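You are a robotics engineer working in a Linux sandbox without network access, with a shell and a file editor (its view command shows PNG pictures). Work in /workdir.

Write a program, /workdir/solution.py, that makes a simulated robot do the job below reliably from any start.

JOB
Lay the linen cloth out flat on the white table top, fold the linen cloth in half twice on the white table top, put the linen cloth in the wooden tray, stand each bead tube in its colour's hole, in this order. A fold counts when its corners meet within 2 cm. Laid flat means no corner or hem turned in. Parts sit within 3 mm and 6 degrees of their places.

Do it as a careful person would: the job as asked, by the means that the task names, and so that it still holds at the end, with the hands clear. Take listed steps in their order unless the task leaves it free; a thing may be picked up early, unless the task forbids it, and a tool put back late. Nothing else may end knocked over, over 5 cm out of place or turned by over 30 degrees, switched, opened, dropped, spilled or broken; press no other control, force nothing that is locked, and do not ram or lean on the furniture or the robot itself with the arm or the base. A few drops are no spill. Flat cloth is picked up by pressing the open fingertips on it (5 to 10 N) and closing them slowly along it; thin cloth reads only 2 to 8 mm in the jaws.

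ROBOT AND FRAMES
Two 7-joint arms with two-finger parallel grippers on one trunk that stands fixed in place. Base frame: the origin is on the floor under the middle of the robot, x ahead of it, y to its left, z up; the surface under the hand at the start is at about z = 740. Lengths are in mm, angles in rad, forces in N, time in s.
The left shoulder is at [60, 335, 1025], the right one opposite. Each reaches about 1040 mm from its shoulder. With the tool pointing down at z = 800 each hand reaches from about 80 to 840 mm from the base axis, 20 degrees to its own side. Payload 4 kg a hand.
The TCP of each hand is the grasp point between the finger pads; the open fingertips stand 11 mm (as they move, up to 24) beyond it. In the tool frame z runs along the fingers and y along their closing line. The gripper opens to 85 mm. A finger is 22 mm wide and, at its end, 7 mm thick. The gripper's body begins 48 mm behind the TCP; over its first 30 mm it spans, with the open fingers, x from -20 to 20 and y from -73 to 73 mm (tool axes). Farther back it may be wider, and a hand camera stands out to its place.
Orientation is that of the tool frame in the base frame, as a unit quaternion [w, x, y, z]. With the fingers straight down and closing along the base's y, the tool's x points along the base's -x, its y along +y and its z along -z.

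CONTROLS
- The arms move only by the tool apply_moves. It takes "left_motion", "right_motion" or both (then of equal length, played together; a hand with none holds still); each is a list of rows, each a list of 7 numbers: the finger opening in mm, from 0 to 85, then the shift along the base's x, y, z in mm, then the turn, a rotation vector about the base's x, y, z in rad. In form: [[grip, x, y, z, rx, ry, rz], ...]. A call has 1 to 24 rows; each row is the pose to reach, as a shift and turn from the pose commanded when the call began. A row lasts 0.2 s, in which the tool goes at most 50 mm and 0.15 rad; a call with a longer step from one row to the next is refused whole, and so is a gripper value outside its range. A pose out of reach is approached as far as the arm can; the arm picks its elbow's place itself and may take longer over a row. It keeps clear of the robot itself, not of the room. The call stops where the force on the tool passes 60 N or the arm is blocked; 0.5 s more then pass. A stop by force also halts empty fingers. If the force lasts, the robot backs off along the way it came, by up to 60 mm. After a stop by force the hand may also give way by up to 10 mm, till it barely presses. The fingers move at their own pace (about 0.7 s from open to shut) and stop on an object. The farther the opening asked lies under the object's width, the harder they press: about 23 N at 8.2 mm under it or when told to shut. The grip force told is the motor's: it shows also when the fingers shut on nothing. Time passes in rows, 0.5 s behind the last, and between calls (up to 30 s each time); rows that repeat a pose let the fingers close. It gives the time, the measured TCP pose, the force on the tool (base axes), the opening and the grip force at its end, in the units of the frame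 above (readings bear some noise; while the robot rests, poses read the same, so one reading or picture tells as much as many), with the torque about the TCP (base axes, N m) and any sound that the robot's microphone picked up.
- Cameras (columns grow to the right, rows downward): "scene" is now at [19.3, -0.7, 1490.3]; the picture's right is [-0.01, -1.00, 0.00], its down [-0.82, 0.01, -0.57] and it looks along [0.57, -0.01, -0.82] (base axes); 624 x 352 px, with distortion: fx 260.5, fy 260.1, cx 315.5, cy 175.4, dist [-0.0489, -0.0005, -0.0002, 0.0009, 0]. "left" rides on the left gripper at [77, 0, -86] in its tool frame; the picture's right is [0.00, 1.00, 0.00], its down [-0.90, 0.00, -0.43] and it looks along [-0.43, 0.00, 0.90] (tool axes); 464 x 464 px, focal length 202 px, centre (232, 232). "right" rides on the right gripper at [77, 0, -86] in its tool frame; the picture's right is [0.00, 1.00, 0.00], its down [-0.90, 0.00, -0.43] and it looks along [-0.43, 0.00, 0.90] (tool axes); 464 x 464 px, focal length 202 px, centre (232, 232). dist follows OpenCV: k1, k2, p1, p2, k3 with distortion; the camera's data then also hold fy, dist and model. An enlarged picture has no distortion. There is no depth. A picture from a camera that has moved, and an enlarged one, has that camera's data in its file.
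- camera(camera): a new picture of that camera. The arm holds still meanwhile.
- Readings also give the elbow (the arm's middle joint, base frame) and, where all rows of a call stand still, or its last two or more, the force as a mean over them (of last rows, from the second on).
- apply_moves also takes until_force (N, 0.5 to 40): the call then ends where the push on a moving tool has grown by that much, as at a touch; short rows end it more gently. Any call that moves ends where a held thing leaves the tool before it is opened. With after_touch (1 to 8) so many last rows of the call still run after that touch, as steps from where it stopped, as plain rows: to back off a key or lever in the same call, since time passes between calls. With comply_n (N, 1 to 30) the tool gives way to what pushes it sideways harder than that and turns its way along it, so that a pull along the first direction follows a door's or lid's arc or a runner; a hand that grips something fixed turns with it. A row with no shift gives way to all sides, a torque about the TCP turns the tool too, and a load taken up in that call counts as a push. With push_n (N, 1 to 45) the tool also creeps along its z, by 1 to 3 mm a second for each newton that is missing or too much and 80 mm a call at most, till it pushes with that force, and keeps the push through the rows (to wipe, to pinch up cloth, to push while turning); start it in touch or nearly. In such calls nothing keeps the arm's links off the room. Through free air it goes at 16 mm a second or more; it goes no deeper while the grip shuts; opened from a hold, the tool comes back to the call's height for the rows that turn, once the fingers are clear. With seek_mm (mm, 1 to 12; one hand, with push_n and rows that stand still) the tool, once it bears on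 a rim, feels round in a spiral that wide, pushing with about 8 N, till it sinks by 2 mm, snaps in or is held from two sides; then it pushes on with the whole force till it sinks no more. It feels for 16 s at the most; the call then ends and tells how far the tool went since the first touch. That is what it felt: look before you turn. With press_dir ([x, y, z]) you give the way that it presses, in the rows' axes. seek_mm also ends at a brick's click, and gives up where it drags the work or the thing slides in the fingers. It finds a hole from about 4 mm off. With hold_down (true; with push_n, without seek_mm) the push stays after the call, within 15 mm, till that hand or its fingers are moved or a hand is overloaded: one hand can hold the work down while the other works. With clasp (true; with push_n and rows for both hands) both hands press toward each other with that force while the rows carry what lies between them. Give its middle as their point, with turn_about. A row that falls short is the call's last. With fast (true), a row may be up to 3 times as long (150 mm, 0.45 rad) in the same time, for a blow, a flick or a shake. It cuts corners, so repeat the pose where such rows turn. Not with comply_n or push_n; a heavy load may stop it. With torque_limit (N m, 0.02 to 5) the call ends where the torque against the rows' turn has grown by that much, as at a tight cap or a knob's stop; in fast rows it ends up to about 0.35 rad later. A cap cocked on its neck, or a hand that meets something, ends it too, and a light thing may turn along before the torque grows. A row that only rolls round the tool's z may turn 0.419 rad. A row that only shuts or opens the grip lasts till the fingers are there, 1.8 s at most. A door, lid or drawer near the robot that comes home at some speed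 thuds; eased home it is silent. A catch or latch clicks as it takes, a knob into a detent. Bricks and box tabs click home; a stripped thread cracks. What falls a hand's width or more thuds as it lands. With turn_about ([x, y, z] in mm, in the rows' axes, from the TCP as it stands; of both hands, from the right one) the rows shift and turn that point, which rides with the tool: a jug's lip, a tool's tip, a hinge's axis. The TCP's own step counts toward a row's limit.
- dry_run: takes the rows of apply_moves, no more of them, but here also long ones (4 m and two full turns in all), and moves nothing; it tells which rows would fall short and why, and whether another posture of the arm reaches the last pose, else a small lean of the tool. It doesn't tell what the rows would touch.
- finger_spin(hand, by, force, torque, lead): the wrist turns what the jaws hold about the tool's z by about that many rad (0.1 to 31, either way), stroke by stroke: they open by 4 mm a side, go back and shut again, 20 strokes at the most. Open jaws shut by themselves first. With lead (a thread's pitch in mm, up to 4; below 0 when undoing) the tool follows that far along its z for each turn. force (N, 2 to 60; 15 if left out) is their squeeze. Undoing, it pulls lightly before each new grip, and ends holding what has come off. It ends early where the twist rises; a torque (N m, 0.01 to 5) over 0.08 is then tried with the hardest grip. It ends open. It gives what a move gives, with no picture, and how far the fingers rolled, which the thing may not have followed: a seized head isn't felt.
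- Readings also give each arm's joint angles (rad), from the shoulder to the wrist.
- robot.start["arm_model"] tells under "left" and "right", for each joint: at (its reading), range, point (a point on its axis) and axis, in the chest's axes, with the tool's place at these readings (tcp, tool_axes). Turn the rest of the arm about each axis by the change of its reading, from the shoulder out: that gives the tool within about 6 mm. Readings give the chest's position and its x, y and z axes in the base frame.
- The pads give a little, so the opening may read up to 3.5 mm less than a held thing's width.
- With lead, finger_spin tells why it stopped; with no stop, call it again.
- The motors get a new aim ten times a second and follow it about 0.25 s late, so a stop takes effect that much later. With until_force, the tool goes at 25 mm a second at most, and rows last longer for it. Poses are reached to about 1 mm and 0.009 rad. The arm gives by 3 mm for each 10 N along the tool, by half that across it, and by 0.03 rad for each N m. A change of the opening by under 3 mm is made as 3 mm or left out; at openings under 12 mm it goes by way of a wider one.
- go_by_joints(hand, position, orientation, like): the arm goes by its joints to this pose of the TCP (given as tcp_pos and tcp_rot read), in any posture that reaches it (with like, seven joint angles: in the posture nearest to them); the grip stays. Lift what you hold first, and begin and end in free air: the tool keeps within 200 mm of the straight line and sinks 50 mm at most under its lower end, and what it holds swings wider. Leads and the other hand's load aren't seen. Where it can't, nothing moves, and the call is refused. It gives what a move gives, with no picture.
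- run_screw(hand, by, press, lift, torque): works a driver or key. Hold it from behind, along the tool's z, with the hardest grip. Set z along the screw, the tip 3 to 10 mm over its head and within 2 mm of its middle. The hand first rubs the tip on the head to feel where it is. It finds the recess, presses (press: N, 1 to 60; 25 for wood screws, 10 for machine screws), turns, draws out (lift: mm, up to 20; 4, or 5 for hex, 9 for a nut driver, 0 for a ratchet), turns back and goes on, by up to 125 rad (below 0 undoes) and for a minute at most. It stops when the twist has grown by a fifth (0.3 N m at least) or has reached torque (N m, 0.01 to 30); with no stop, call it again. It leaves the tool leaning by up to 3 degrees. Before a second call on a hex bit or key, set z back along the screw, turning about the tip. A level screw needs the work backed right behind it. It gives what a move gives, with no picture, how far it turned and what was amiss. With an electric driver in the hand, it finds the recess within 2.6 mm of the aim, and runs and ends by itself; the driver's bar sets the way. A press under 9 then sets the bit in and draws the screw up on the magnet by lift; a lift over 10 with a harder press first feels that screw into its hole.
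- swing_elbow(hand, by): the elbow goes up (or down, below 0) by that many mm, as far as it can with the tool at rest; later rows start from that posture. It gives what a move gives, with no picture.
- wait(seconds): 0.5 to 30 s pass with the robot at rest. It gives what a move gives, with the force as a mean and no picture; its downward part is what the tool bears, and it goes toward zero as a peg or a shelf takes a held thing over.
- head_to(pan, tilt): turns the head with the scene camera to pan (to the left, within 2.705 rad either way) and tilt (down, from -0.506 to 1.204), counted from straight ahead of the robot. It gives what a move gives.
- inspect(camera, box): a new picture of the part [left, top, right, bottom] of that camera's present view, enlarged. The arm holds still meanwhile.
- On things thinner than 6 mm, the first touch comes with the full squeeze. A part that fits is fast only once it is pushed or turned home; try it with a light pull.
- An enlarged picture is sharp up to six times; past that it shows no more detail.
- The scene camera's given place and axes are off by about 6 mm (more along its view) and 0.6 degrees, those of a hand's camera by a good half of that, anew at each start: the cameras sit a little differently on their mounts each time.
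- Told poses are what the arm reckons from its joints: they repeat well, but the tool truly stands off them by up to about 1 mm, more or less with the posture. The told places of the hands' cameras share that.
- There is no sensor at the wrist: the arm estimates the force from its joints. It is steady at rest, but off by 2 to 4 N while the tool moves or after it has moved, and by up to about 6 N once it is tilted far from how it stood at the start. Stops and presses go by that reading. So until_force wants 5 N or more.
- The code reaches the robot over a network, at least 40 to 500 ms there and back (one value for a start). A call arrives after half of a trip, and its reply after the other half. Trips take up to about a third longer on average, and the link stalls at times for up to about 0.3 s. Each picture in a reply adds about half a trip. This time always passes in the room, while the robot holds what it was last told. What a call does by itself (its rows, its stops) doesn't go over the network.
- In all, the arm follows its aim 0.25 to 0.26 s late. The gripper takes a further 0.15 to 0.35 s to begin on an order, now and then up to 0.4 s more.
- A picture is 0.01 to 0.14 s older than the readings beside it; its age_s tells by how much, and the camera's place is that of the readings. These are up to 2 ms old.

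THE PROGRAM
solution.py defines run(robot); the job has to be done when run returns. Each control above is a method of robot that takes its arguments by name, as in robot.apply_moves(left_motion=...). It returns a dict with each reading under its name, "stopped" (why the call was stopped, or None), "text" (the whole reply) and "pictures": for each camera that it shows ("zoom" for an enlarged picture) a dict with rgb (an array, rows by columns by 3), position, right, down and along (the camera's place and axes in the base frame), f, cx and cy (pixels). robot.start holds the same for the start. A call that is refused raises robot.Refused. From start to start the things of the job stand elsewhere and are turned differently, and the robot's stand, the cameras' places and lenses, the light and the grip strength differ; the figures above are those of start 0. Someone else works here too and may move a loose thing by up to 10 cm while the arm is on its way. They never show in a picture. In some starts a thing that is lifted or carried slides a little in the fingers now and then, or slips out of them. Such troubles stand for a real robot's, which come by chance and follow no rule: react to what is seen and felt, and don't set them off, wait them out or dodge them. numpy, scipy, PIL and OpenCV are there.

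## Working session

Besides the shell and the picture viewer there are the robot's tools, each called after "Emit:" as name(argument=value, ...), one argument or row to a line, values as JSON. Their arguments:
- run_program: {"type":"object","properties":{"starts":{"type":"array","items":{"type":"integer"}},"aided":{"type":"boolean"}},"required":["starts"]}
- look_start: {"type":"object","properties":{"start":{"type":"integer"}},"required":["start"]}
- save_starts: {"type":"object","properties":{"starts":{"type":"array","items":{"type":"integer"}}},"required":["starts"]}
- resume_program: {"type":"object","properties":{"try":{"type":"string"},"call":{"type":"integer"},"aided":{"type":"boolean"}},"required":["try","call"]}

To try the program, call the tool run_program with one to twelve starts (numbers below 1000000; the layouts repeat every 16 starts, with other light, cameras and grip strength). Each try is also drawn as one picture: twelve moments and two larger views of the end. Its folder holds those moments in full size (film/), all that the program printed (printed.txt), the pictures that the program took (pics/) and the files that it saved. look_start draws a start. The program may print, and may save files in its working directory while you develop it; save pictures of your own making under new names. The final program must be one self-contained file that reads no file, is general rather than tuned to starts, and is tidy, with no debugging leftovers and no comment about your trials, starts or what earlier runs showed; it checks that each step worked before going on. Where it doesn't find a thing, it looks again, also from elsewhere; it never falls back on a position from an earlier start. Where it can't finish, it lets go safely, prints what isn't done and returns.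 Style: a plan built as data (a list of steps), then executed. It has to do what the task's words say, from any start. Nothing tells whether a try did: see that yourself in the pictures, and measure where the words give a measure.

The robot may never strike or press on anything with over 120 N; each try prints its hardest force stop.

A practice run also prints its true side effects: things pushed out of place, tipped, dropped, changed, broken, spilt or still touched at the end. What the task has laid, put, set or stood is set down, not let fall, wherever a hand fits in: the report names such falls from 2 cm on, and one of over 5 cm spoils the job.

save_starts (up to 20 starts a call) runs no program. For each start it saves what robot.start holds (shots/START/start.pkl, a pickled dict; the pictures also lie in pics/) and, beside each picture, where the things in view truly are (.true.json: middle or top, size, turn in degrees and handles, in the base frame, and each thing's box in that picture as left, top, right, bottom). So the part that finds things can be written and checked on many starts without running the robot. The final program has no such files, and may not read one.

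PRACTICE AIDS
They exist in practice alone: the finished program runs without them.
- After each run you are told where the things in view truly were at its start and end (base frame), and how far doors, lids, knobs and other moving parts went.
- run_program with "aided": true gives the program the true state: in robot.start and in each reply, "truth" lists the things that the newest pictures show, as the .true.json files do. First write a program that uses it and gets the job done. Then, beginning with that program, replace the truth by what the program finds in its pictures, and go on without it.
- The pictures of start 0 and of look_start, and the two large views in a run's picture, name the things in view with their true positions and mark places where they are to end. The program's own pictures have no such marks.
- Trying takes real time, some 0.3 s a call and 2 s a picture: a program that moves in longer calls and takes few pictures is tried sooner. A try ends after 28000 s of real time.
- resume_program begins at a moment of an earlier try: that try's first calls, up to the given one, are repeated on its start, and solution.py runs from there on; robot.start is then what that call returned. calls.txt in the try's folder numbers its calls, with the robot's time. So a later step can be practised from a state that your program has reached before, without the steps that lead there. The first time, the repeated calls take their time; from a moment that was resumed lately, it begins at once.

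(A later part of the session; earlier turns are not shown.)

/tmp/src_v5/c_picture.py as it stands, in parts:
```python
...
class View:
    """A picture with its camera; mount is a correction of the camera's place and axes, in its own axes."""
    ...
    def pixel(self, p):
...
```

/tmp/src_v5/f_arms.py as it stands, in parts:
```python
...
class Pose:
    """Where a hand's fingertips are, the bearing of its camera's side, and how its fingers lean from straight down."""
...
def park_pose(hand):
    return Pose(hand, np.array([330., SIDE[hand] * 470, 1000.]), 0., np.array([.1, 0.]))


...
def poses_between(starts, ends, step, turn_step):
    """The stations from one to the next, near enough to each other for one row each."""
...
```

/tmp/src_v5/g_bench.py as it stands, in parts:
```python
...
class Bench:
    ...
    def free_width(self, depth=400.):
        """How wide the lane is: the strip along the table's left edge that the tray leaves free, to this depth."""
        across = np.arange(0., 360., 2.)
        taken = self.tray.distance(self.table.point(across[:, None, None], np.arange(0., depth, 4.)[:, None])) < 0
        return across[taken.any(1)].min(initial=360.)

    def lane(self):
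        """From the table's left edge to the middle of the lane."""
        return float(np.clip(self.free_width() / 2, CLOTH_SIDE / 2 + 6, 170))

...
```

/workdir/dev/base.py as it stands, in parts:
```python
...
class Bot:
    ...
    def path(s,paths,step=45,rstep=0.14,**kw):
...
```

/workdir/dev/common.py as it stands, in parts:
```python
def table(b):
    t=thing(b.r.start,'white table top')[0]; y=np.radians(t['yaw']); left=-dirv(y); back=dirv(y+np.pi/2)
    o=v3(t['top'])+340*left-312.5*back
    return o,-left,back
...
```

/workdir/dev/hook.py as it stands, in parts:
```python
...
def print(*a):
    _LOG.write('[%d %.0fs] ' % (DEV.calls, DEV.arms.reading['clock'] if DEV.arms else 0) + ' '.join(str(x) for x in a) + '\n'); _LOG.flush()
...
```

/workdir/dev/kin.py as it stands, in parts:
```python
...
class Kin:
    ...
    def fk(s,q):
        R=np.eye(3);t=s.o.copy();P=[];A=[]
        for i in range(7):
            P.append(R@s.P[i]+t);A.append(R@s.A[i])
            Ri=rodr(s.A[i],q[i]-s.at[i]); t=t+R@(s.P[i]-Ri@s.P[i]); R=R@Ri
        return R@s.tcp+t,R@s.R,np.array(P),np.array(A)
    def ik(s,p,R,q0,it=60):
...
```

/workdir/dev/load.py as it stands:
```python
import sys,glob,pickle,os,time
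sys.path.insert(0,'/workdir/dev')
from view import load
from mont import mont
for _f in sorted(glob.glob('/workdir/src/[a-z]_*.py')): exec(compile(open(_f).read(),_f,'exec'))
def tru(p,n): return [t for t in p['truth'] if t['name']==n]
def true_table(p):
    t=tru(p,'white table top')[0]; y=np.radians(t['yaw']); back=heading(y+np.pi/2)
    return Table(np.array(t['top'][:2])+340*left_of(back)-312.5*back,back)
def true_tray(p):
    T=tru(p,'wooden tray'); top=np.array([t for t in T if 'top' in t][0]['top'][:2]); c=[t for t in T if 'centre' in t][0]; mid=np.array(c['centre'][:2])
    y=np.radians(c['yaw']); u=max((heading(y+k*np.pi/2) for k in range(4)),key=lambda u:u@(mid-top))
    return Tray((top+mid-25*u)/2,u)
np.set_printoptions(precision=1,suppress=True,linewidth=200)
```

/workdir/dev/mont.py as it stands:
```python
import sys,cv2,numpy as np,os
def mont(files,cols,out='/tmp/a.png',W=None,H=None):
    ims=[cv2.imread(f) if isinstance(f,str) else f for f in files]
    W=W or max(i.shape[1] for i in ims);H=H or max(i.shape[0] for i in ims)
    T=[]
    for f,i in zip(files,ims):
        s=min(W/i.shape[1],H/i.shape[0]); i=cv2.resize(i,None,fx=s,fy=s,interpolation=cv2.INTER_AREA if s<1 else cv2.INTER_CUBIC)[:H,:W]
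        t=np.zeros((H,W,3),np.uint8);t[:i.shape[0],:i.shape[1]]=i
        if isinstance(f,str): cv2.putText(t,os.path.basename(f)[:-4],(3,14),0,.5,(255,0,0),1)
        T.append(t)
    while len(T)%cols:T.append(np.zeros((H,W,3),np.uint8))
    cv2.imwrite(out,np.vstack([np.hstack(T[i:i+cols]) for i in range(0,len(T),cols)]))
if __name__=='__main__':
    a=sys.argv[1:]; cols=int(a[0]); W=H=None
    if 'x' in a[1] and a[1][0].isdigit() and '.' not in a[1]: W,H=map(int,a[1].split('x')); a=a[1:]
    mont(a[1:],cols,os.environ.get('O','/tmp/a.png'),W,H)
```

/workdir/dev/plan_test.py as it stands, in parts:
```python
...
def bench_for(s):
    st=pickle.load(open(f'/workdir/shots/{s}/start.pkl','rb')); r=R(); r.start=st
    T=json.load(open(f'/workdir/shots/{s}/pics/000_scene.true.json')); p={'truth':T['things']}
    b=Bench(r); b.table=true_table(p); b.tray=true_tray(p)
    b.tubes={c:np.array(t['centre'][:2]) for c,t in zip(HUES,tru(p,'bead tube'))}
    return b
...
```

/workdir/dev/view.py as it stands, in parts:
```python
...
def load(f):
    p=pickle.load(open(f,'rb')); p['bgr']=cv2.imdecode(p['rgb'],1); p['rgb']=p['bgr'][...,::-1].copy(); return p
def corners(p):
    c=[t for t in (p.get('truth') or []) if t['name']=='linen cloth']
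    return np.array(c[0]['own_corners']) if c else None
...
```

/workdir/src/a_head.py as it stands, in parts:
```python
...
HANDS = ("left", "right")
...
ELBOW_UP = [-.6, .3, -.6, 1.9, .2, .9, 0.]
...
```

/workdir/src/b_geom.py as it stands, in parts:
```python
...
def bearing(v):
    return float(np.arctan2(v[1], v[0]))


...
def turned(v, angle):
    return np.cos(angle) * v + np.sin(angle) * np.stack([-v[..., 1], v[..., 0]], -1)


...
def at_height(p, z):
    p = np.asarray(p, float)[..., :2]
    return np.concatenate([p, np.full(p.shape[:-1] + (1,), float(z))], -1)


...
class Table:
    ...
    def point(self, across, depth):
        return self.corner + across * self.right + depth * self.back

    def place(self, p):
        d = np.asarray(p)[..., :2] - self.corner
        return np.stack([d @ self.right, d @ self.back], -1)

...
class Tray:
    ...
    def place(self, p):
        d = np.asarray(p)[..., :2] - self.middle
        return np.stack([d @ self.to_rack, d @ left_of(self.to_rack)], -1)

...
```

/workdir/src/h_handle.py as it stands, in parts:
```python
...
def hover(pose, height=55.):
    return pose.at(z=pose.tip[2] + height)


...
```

```bash
cd /workdir; cat /tmp/t7.py; for r in 055 056 057 058 059 060; do stat -c '%n %w %y' runs/${r}_start18/log.txt runs/${r}_start18/film.png | cut -c1-100; done; nproc; python3 /tmp/t7.py 062
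```

```text
import sys,pickle,glob,re; sys.path.insert(0,'/workdir/dev'); from flaps import *
from mont import mont
ims=[]
for d in sorted(sum((glob.glob(f'/workdir/runs/{r}_start*') for r in sys.argv[1:]),[])):
    L=open(d+'/log.txt').read().split('\n'); tent=False
    for l in L:
        if 'tent' in l: tent=True
        if 'Could not' in l: tent=False
        if 'frame' in l and tent:
            tent=False; n=int(l[1:].split()[0]); p=load(f'{d}/d{n:03d}_look_at_cloth.pkl'); v=View(p,'left',p['mount']); C=corners(p)
            m=np.array([t for t in p['truth'] if t['name']=='linen cloth'][0]['centre'][:2]); c=find_cloth(v,m,200); w=unit(C[:,:2].mean(0)-m)
            if c.share<.36: half=110; w=heading(np.radians(cv2.minAreaRect(c.outline.astype(np.float32))[2]))
            else: half=160
            t=np.arange(-110,110,.75); u=np.arange(-half,half,.75); P=m+t[:,None,None]*w+u[None,:,None]*left_of(w)
            im=np.clip(v.sample(at_height(P,741))[...,::-1]*255*1.3,0,255).astype(np.uint8).copy()
            for i,x in enumerate(C):
                q=v.relevel(x[:2],x[2],741)-m; px=(int((q@left_of(w)+half)/.75),int((q@w+110)/.75)); cv2.circle(im,px,2,(0,200,0),-1)
            cv2.putText(im,d[-11:]+' '+l[l.index('{'):].replace("'",''),(2,12),0,.42,(255,0,0),1); ims.append(im)
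mont(ims,4,'/tmp/a.png',427,294)
runs/055_start18/log.txt 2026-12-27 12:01:44.959819348 +0000 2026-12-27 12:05:49.791829674 +0000
runs/055_start18/film.png 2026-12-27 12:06:25.115831164 +0000 1970-01-01 00:00:00.000000000 +0000
runs/056_start18/log.txt 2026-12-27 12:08:24.815836213 +0000 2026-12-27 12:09:57.831840136 +0000
runs/056_start18/film.png 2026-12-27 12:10:26.099841328 +0000 1970-01-01 00:00:00.000000000 +0000
runs/057_start18/log.txt 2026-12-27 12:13:28.547849024 +0000 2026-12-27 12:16:17.315856142 +0000
runs/057_start18/film.png 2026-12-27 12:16:55.659857759 +0000 1970-01-01 00:00:00.000000000 +0000
runs/058_start18/log.txt 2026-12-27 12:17:15.427858593 +0000 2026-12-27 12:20:55.799867888 +0000
runs/058_start18/film.png 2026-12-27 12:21:29.459869308 +0000 1970-01-01 00:00:00.000000000 +0000
runs/059_start18/log.txt 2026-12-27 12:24:14.155876255 +0000 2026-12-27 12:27:52.099885447 +0000
runs/059_start18/film.png 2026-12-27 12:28:39.343887440 +0000 1970-01-01 00:00:00.000000000 +0000
runs/060_start18/log.txt 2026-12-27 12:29:03.535888460 +0000 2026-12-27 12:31:49.611895465 +0000
runs/060_start18/film.png 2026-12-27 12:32:26.691897029 +0000 1970-01-01 00:00:00.000000000 +0000
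2
```

View /tmp/a.png

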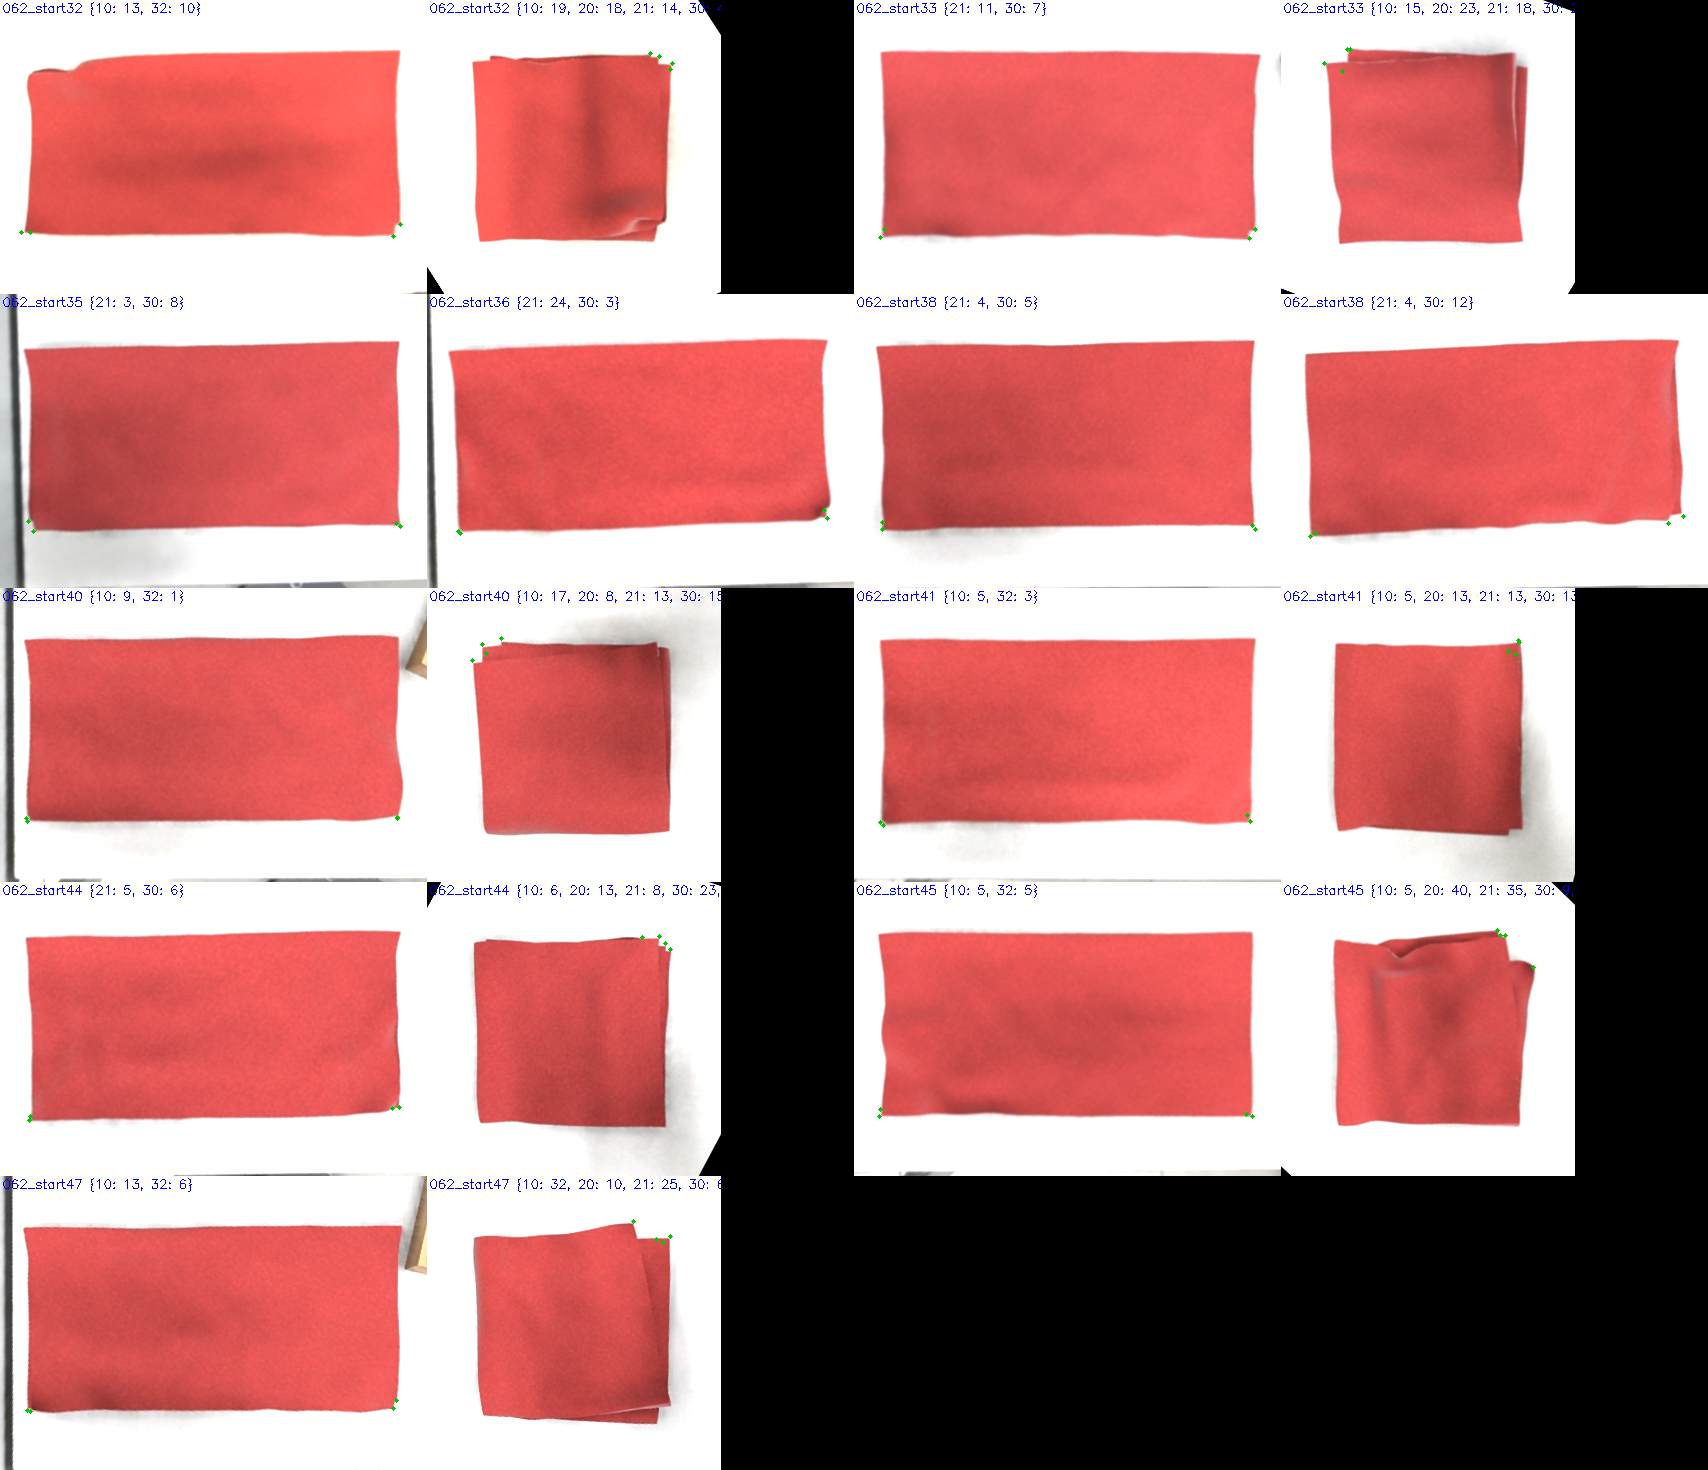

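```bash
cd /workdir; cat > /tmp/t11.py <<'E'
import sys,pickle,glob,re; sys.path.insert(0,'/workdir/dev'); from flaps import *
from mont import mont
ims=[]
for d in sorted(sum((glob.glob(f'/workdir/runs/{r}_start*') for r in sys.argv[1:]),[])):
    for l in open(d+'/log.txt').read().split('\n'):
        if 'aloft' in l or 'in tray' in l:
            n=int(l[1:].split()[0])
            if 'aloft' in l:
                f=glob.glob(f'{d}/d{n+1:03d}_*.pkl')
                if not f: continue
                p=load(f[0]); im=p['rgb'][...,::-1].copy(); v=View(p,p['camera'],p['mount']); C=corners(p)
            else:
                p=load(f'{d}/d{n:03d}_look_at_cloth.pkl'); v=View(p,'left',p['mount']); C=corners(p); im=p['rgb'][...,::-1].copy()
            for x in v.pixel(C): cv2.circle(im,tuple(int(a) for a in x),4,(0,200,0),-1)
            cv2.putText(im,d[-11:],(2,22),0,.8,(255,0,0),2); ims.append(im)
ims=ims[0::2]+ims[1::2]
mont(ims,len(ims)//2,'/tmp/a.png',300,300)
E
python3 /tmp/t11.py 062; ls runs/050_start19; for r in 045 046 047 048 049 050 051 052 053; do echo == $r; grep -E "RESULT|tent|in tray|aloft|variant|pinched" runs/${r}_start19/log.txt | cut -c1-190; done
```

```text
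calls.txt
d001_quick.pkl
d003_look_over.pkl
d004_look_over.pkl
d006_look_at_cloth.pkl
d011_p2.pkl
d016_skirts.pkl
d022_look_over.pkl
d024_look_at_cloth.pkl
d026_peek.pkl
film
film.png
log.txt
pics
printed.txt
solution.py
== 045
[10 228s] pinched [('left', 2.0), ('right', 2.0)]
[13 229s]   tent [2.0, 2.0] seen [[96.0, 102.0], [98.0, 98.5]] true [-99.9 -98.7 101.3  97. ] [-139.5  127.5  133.3 -134.8]
== 046
[10 230s] pinched [('left', 2.4), ('right', 2.0)]
[13 231s]   tent [2.4, 2.0] seen [[81.5, 100.0], [94.0, 84.0]] true [-98.  -92.7  87.3  82.1] [-131.4  135.7  133.2 -134.9]
== 047
== 048
[10 278s] pinched [('left', 3.2), ('right', 1.5)]
[12 279s]   tent [3.2, 1.5] seen [[112.0, 110.0]] true [-107.   104.1  112.1 -112.9] [65.8 60.5 60.6 59.7]
== 049
[10 278s] pinched [('left', 3.2), ('right', 2.0)]
[12 279s]   tent [3.2, 2.0] seen [[109.0, 101.0]] true [-104.    90.   101.  -110.9] [69.9 73.  72.2 62.8]
== 050
[14 291s] pinched [2.4, 2.8]
[16 292s]   tent [2.4, 2.8] seen [[87.0, 85.0]] true [-87.  73.  86. -86.] [69.  68.9 67.  68. ]
== 051
== 052
[11 353s] pinched [('right', 4.8)]
[15 358s]   aloft {'10': 45, '20': 32, '21': 14, '30': 30, '31': 20, '32': 7}
[24 380s]   in tray -4.775241537180861 0.9778260455676999 [ 0.1 21.5] {'10': 15, '20': 13, '21': 3, '30': 15, '31': 2, '32': 4} 769.0
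== 053
[11 348s] pinched [('right', 2.4)]
[15 353s]   aloft {'10': 48, '20': 36, '21': 18, '30': 35, '31': 22, '32': 5}
[24 375s]   in tray -3.2563883992452247 1.1191394722965453 [ 5.8 10.9] {'10': 35, '20': 35, '21': 0, '30': 31, '31': 6, '32': 6} 765.0
```

View /tmp/a.png

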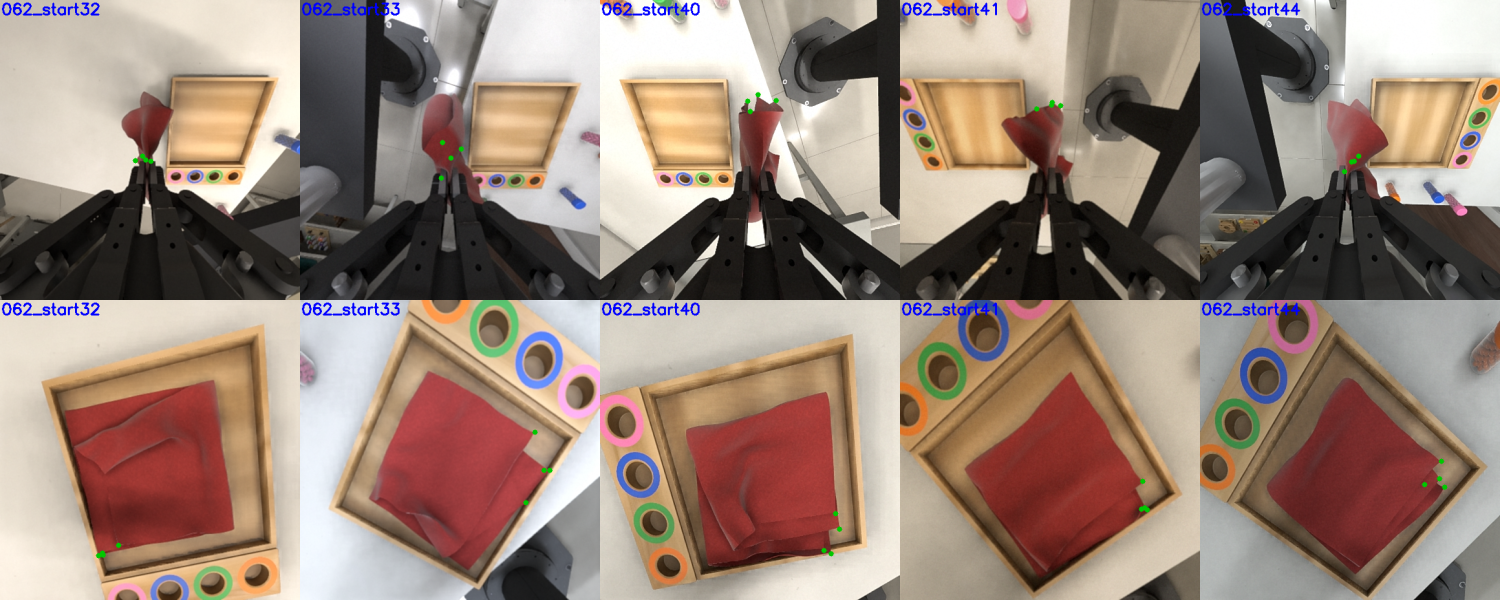

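```bash
cd /workdir; cat dev/kin.py | head -60; python3 - <<'E'
import pickle,numpy as np
st=pickle.load(open('/workdir/shots/0/start.pkl','rb')); m=st['arm_model']['right']
for j in m['joints']: print(j)
E
```

```text
def rodr(a,t):
    K=np.array([[0,-a[2],a[1]],[a[2],0,-a[0]],[-a[1],a[0],0]])
    return np.eye(3)+np.sin(t)*K+(1-np.cos(t))*K@K
class Kin:
    def __init__(s,start,h):
        m=start['arm_model'][h]; s.at=np.array(m['at']); s.P=np.array(m['point']); s.A=np.array([unit(a) for a in m['axis']])
        s.tcp=np.array(m['tcp']); s.R=np.array(m['tool_axes']).T; s.rng=np.array(m['range']); s.o=np.array(start['chest position'])
    def fk(s,q):
        R=np.eye(3);t=s.o.copy();P=[];A=[]
        for i in range(7):
            P.append(R@s.P[i]+t);A.append(R@s.A[i])
            Ri=rodr(s.A[i],q[i]-s.at[i]); t=t+R@(s.P[i]-Ri@s.P[i]); R=R@Ri
        return R@s.tcp+t,R@s.R,np.array(P),np.array(A)
    def ik(s,p,R,q0,it=60):
        q=np.array(q0,float)
        for _ in range(it):
            x,Rx,P,A=s.fk(q); e=np.r_[(p-x)/300,Rot.from_matrix(R@Rx.T).as_rotvec()]
            if np.linalg.norm(e)<1e-3: break
            J=np.vstack([np.cross(A,x-P).T/300,A.T])
            d=J.T@np.linalg.solve(J@J.T+1e-3*np.eye(6),e); d*=min(1,.4/np.abs(d).max())
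            q=np.clip(q+d,s.rng[:,0],s.rng[:,1])
        return q,np.linalg.norm(e)Traceback (most recent call last):
  File "<stdin>", line 3, in <module>
KeyError: 'joints'
```

```bash
cd /workdir; cat > dev/ik.py <<'E'
import sys; sys.path.insert(0,'/workdir/dev')
from plan_test import *
Rot=Rotation
exec(open('/workdir/dev/kin.py').read())
ST=pickle.load(open('/workdir/shots/0/start.pkl','rb')); K={h:Kin(ST,h) for h in HANDS}
def follow(poses,q=None):
    k=K[poses[0].hand]; q=np.array(ELBOW_UP) if q is None else q; worst=0; out=[]
    cur=park_pose(poses[0].hand); q,e=k.ik(cur.tcp,cur.axes,q)
    for P in poses:
        for (b,) in poses_between([cur],[P],45,.14):
            q,e=k.ik(b.tcp,b.axes,q); worst=max(worst,e)
        cur=P; out.append((round(e,3),q.round(1).tolist(),k.fk(q)[2][3].round().tolist()))
    return out
E
python3 - <<'E'
import sys; sys.path.insert(0,'/workdir/dev')
from ik import *
print(K['right'].rng.round(2).tolist()); print(K['left'].rng.round(2).tolist())
for s in (12,11,1,8,0):
    b=bench_for(s); T=b.table
    for d,lean in ((.2,1.2),(.5,1.1),(.7,1.1),(.5,.9)):
      for side in (-1,1):
        w=turned(-T.right,-d); P=Pose('right',at_height(T.point(b.lane()+116,-16),738),bearing(w)+side*np.pi/2,lean*w)
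        print(s,d,lean,side,'reach',round(P.reach),'tw %.1f'%P.twist,follow([hover(P,100),P])[-1])
E
```

```text
[[-3.05, 3.05], [-2.2, 2.2], [-3.05, 3.05], [0.03, 2.53], [-3.05, 3.05], [-2.04, 2.04], [-3.05, 3.05]]
[[-3.05, 3.05], [-2.2, 2.2], [-3.05, 3.05], [0.03, 2.53], [-3.05, 3.05], [-2.04, 2.04], [-3.05, 3.05]]
12 0.2 1.2 -1 reach 278 tw -1.0 (np.float64(0.0), [-0.4, 1.5, -0.5, 2.4, -2.1, 0.8, 2.5], [436.0, -517.0, 1058.0])
12 0.2 1.2 1 reach 278 tw 2.1 (np.float64(0.001), [-0.7, 1.7, -0.8, 2.4, 0.6, -0.5, 3.1], [369.0, -610.0, 967.0])
12 0.5 1.1 -1 reach 203 tw -1.3 (np.float64(0.228), [-0.4, 1.8, -0.7, 2.5, -2.7, 1.3, 3.1], [444.0, -482.0, 943.0])
12 0.5 1.1 1 reach 203 tw 1.8 (np.float64(0.782), [1.5, 2.2, 1.0, 2.5, -3.1, 2.0, 3.1], [105.0, 4.0, 773.0])
12 0.7 1.1 -1 reach 185 tw -1.5 (np.float64(0.293), [-0.1, 2.0, -0.7, 2.5, -2.7, 1.9, 3.1], [447.0, -368.0, 864.0])
12 0.7 1.1 1 reach 185 tw 1.6 (np.float64(0.66), [1.7, 2.0, 0.9, 2.5, -3.1, 2.0, 3.1], [21.0, 41.0, 830.0])
12 0.5 0.9 -1 reach 196 tw -1.3 (np.float64(0.288), [-0.1, 1.4, -0.7, 2.5, -3.0, 1.3, 2.7], [472.0, -364.0, 1104.0])
12 0.5 0.9 1 reach 196 tw 1.8 (np.float64(0.472), [1.4, 2.1, 1.6, 2.5, -2.9, 2.0, 3.1], [139.0, 13.0, 793.0])
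11 0.2 1.2 -1 reach 284 tw -1.1 (np.float64(0.0), [-0.2, 1.5, -0.5, 2.4, -2.2, 1.0, 2.5], [468.0, -425.0, 1066.0])
11 0.2 1.2 1 reach 284 tw 2.0 (np.float64(0.001), [-0.5, 1.7, -0.8, 2.4, 0.5, -0.6, 3.1], [417.0, -543.0, 960.0])
11 0.5 1.1 -1 reach 221 tw -1.4 (np.float64(0.113), [-0.0, 1.7, -0.7, 2.5, -2.8, 1.5, 2.8], [478.0, -357.0, 980.0])
11 0.5 1.1 1 reach 221 tw 1.7 (np.float64(0.451), [1.6, 2.1, 1.1, 2.5, -3.1, 2.0, 3.1], [43.0, 32.0, 810.0])
11 0.7 1.1 -1 reach 213 tw -1.6 (np.float64(0.14), [0.1, 2.0, -0.9, 2.5, -2.9, 1.9, 3.1], [446.0, -312.0, 859.0])
11 0.7 1.1 1 reach 213 tw 1.5 (np.float64(0.493), [1.9, 2.0, 1.0, 2.5, -3.1, 1.8, 3.1], [-57.0, 35.0, 851.0])
11 0.5 0.9 -1 reach 222 tw -1.4 (np.float64(0.127), [0.3, 1.2, -0.5, 2.5, -3.0, 1.4, 2.3], [439.0, -219.0, 1171.0])
11 0.5 0.9 1 reach 222 tw 1.7 (np.float64(0.139), [1.6, 2.0, 1.6, 2.5, -2.8, 2.0, 3.1], [56.0, 41.0, 827.0])
1 0.2 1.2 -1 reach 301 tw -1.2 (np.float64(0.0), [0.1, 1.4, -0.5, 2.3, -2.4, 1.1, 2.4], [476.0, -314.0, 1086.0])
1 0.2 1.2 1 reach 301 tw 2.0 (np.float64(0.001), [-0.3, 1.8, -0.9, 2.3, 0.4, -0.8, 3.1], [453.0, -463.0, 953.0])
1 0.5 1.1 -1 reach 254 tw -1.5 (np.float64(0.0), [0.5, 1.4, -0.4, 2.5, -2.9, 1.7, 2.2], [427.0, -140.0, 1106.0])
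1 0.5 1.1 1 reach 254 tw 1.7 (np.float64(0.252), [1.8, 2.0, 1.2, 2.5, -3.1, 1.9, 3.1], [-28.0, 37.0, 839.0])
1 0.7 1.1 -1 reach 255 tw -1.7 (np.float64(0.036), [2.2, 2.2, 1.4, 2.5, -3.1, 1.4, -0.6], [-126.0, -49.0, 773.0])
1 0.7 1.1 1 reach 255 tw 1.5 (np.float64(0.036), [2.2, 2.2, 1.4, 2.5, -3.1, 1.4, 2.6], [-127.0, -49.0, 773.0])
1 0.5 0.9 -1 reach 263 tw -1.5 (np.float64(0.0), [0.1, 1.5, -1.0, 2.5, -0.2, -1.4, -0.3], [478.0, -284.0, 1052.0])
1 0.5 0.9 1 reach 263 tw 1.7 (np.float64(0.0), [1.8, 2.0, 1.6, 2.5, -2.8, 1.9, 3.0], [-16.0, 46.0, 851.0])
8 0.2 1.2 -1 reach 367 tw -1.2 (np.float64(0.0), [-0.3, 2.0, -1.3, 2.1, -0.2, -0.6, 0.7], [416.0, -455.0, 837.0])
8 0.2 1.2 1 reach 367 tw 2.0 (np.float64(0.001), [-0.2, 1.7, -1.0, 2.1, 0.3, -0.6, 3.1], [466.0, -418.0, 960.0])
8 0.5 1.1 -1 reach 326 tw -1.5 (np.float64(0.0), [0.6, 1.2, -0.3, 2.3, -3.0, 1.3, 2.0], [390.0, -114.0, 1171.0])
8 0.5 1.1 1 reach 326 tw 1.7 (np.float64(0.065), [1.8, 2.0, 1.4, 2.3, -3.1, 1.6, 3.1], [-19.0, 51.0, 863.0])
8 0.7 1.1 -1 reach 326 tw -1.7 (np.float64(0.047), [1.9, 1.8, 1.2, 2.3, -3.1, 1.3, -0.0], [-79.0, 57.0, 936.0])
8 0.7 1.1 1 reach 326 tw 1.5 (np.float64(0.005), [2.0, 1.9, 1.3, 2.3, -3.1, 1.3, 3.0], [-90.0, 40.0, 893.0])
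8 0.5 0.9 -1 reach 341 tw -1.5 (np.float64(0.0), [0.2, 1.3, -0.9, 2.2, -0.3, -1.0, -0.5], [454.0, -239.0, 1141.0])
8 0.5 0.9 1 reach 341 tw 1.7 (np.float64(0.0), [0.4, 1.1, -0.6, 2.2, -0.1, -1.0, 2.3], [409.0, -180.0, 1207.0])
0 0.2 1.2 -1 reach 472 tw -1.9 (np.float64(0.0), [1.1, 1.2, -0.0, 1.8, -0.6, -1.1, -1.5], [238.0, 22.0, 1170.0])
0 0.2 1.2 1 reach 472 tw 1.3 (np.float64(0.0), [1.5, 1.3, 0.5, 1.8, -0.5, -0.8, 1.2], [106.0, 73.0, 1138.0])
0 0.5 1.1 -1 reach 532 tw -2.2 (np.float64(0.0), [-1.7, -1.2, -2.8, 1.6, -1.2, -0.6, -1.3], [108.0, 63.0, 1168.0])
0 0.5 1.1 1 reach 532 tw 1.0 (np.float64(0.0), [-1.4, -1.5, -2.1, 1.5, -0.4, -0.0, 0.5], [-41.0, 78.0, 1040.0])
0 0.7 1.1 -1 reach 582 tw -2.4 (np.float64(0.0), [-1.3, -1.8, -1.5, 1.3, -1.1, 0.6, -2.4], [-60.0, 56.0, 907.0])
0 0.7 1.1 1 reach 582 tw 0.8 (np.float64(0.0), [-1.4, -1.6, -2.0, 1.3, -0.3, 0.4, 0.2], [-44.0, 78.0, 1011.0])
0 0.5 0.9 -1 reach 541 tw -2.2 (np.float64(0.0), [-1.5, -1.4, -2.1, 1.5, -1.2, 0.2, -1.7], [1.0, 79.0, 1104.0])
0 0.5 0.9 1 reach 541 tw 1.0 (np.float64(0.0), [0.9, 1.2, -0.5, 1.5, 2.0, 1.0, -0.8], [303.0, -29.0, 1191.0])
```

```bash
cd /workdir; rm -rf /tmp/src_v6; cp -r src /tmp/src_v6; python3 - <<'E'
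import sys; sys.path.insert(0,'/workdir/dev')
from plan_test import *
seen=set()
for s in range(16):
    b=bench_for(s); T=json.load(open(f'/workdir/shots/{s}/pics/000_scene.true.json'))['things']
    for t in T:
        if 'centre' in t and t['name'] not in ('linen cloth','wooden tray','bead tube'):
            k=(t['name'],tuple((b.table.place(np.array(t['centre']))/10).round()*10))
            if k not in seen and k[1][0]>-330 and k[1][0]<0: seen.add(k); print(s,k[0],[int(x) for x in k[1]],t['size'])
    print(s,'tubes near front',[b.table.place(t).round().tolist() for t in b.tubes.values() if b.table.place(t)[0]<430 and b.table.place(t)[1]<170],'free',b.free_width(150),b.free_width(300))
E
```

```text
0 tubes near front [] free 360.0 360.0
1 cone holder [-100, 150] [50.0, 50.0, 46.0]
1 tension disc [-100, 220] [30.0, 30.0, 7.0]
1 violet cord cone [-100, 330] [52.0, 52.0, 125.0]
1 tension weight [-100, 270] [21.0, 21.0, 16.0]
1 spooler parts board [-140, 250] [156.0, 250.0, 35.0]
1 tension disc [-180, 150] [30.0, 30.0, 7.0]
1 guide mast [-180, 340] [10.0, 10.0, 168.0]
1 guide arm [-180, 240] [21.0, 79.0, 12.0]
1 tubes near front [] free 326.0 318.0
2 tubes near front [] free 322.0 308.0
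3 spooler parts board [-140, 240] [156.0, 250.0, 35.0]
3 tubes near front [] free 360.0 322.0
4 tubes near front [[397.0, 100.0]] free 360.0 306.0
5 tubes near front [] free 360.0 330.0
6 tubes near front [] free 360.0 360.0
7 tubes near front [] free 298.0 298.0
8 tubes near front [] free 298.0 290.0
9 tubes near front [] free 332.0 326.0
10 tubes near front [[407.0, 58.0]] free 360.0 300.0
11 tubes near front [] free 360.0 360.0
12 tubes near front [] free 360.0 354.0
13 tubes near front [] free 360.0 360.0
14 tubes near front [] free 360.0 314.0
15 tubes near front [] free 292.0 292.0
```

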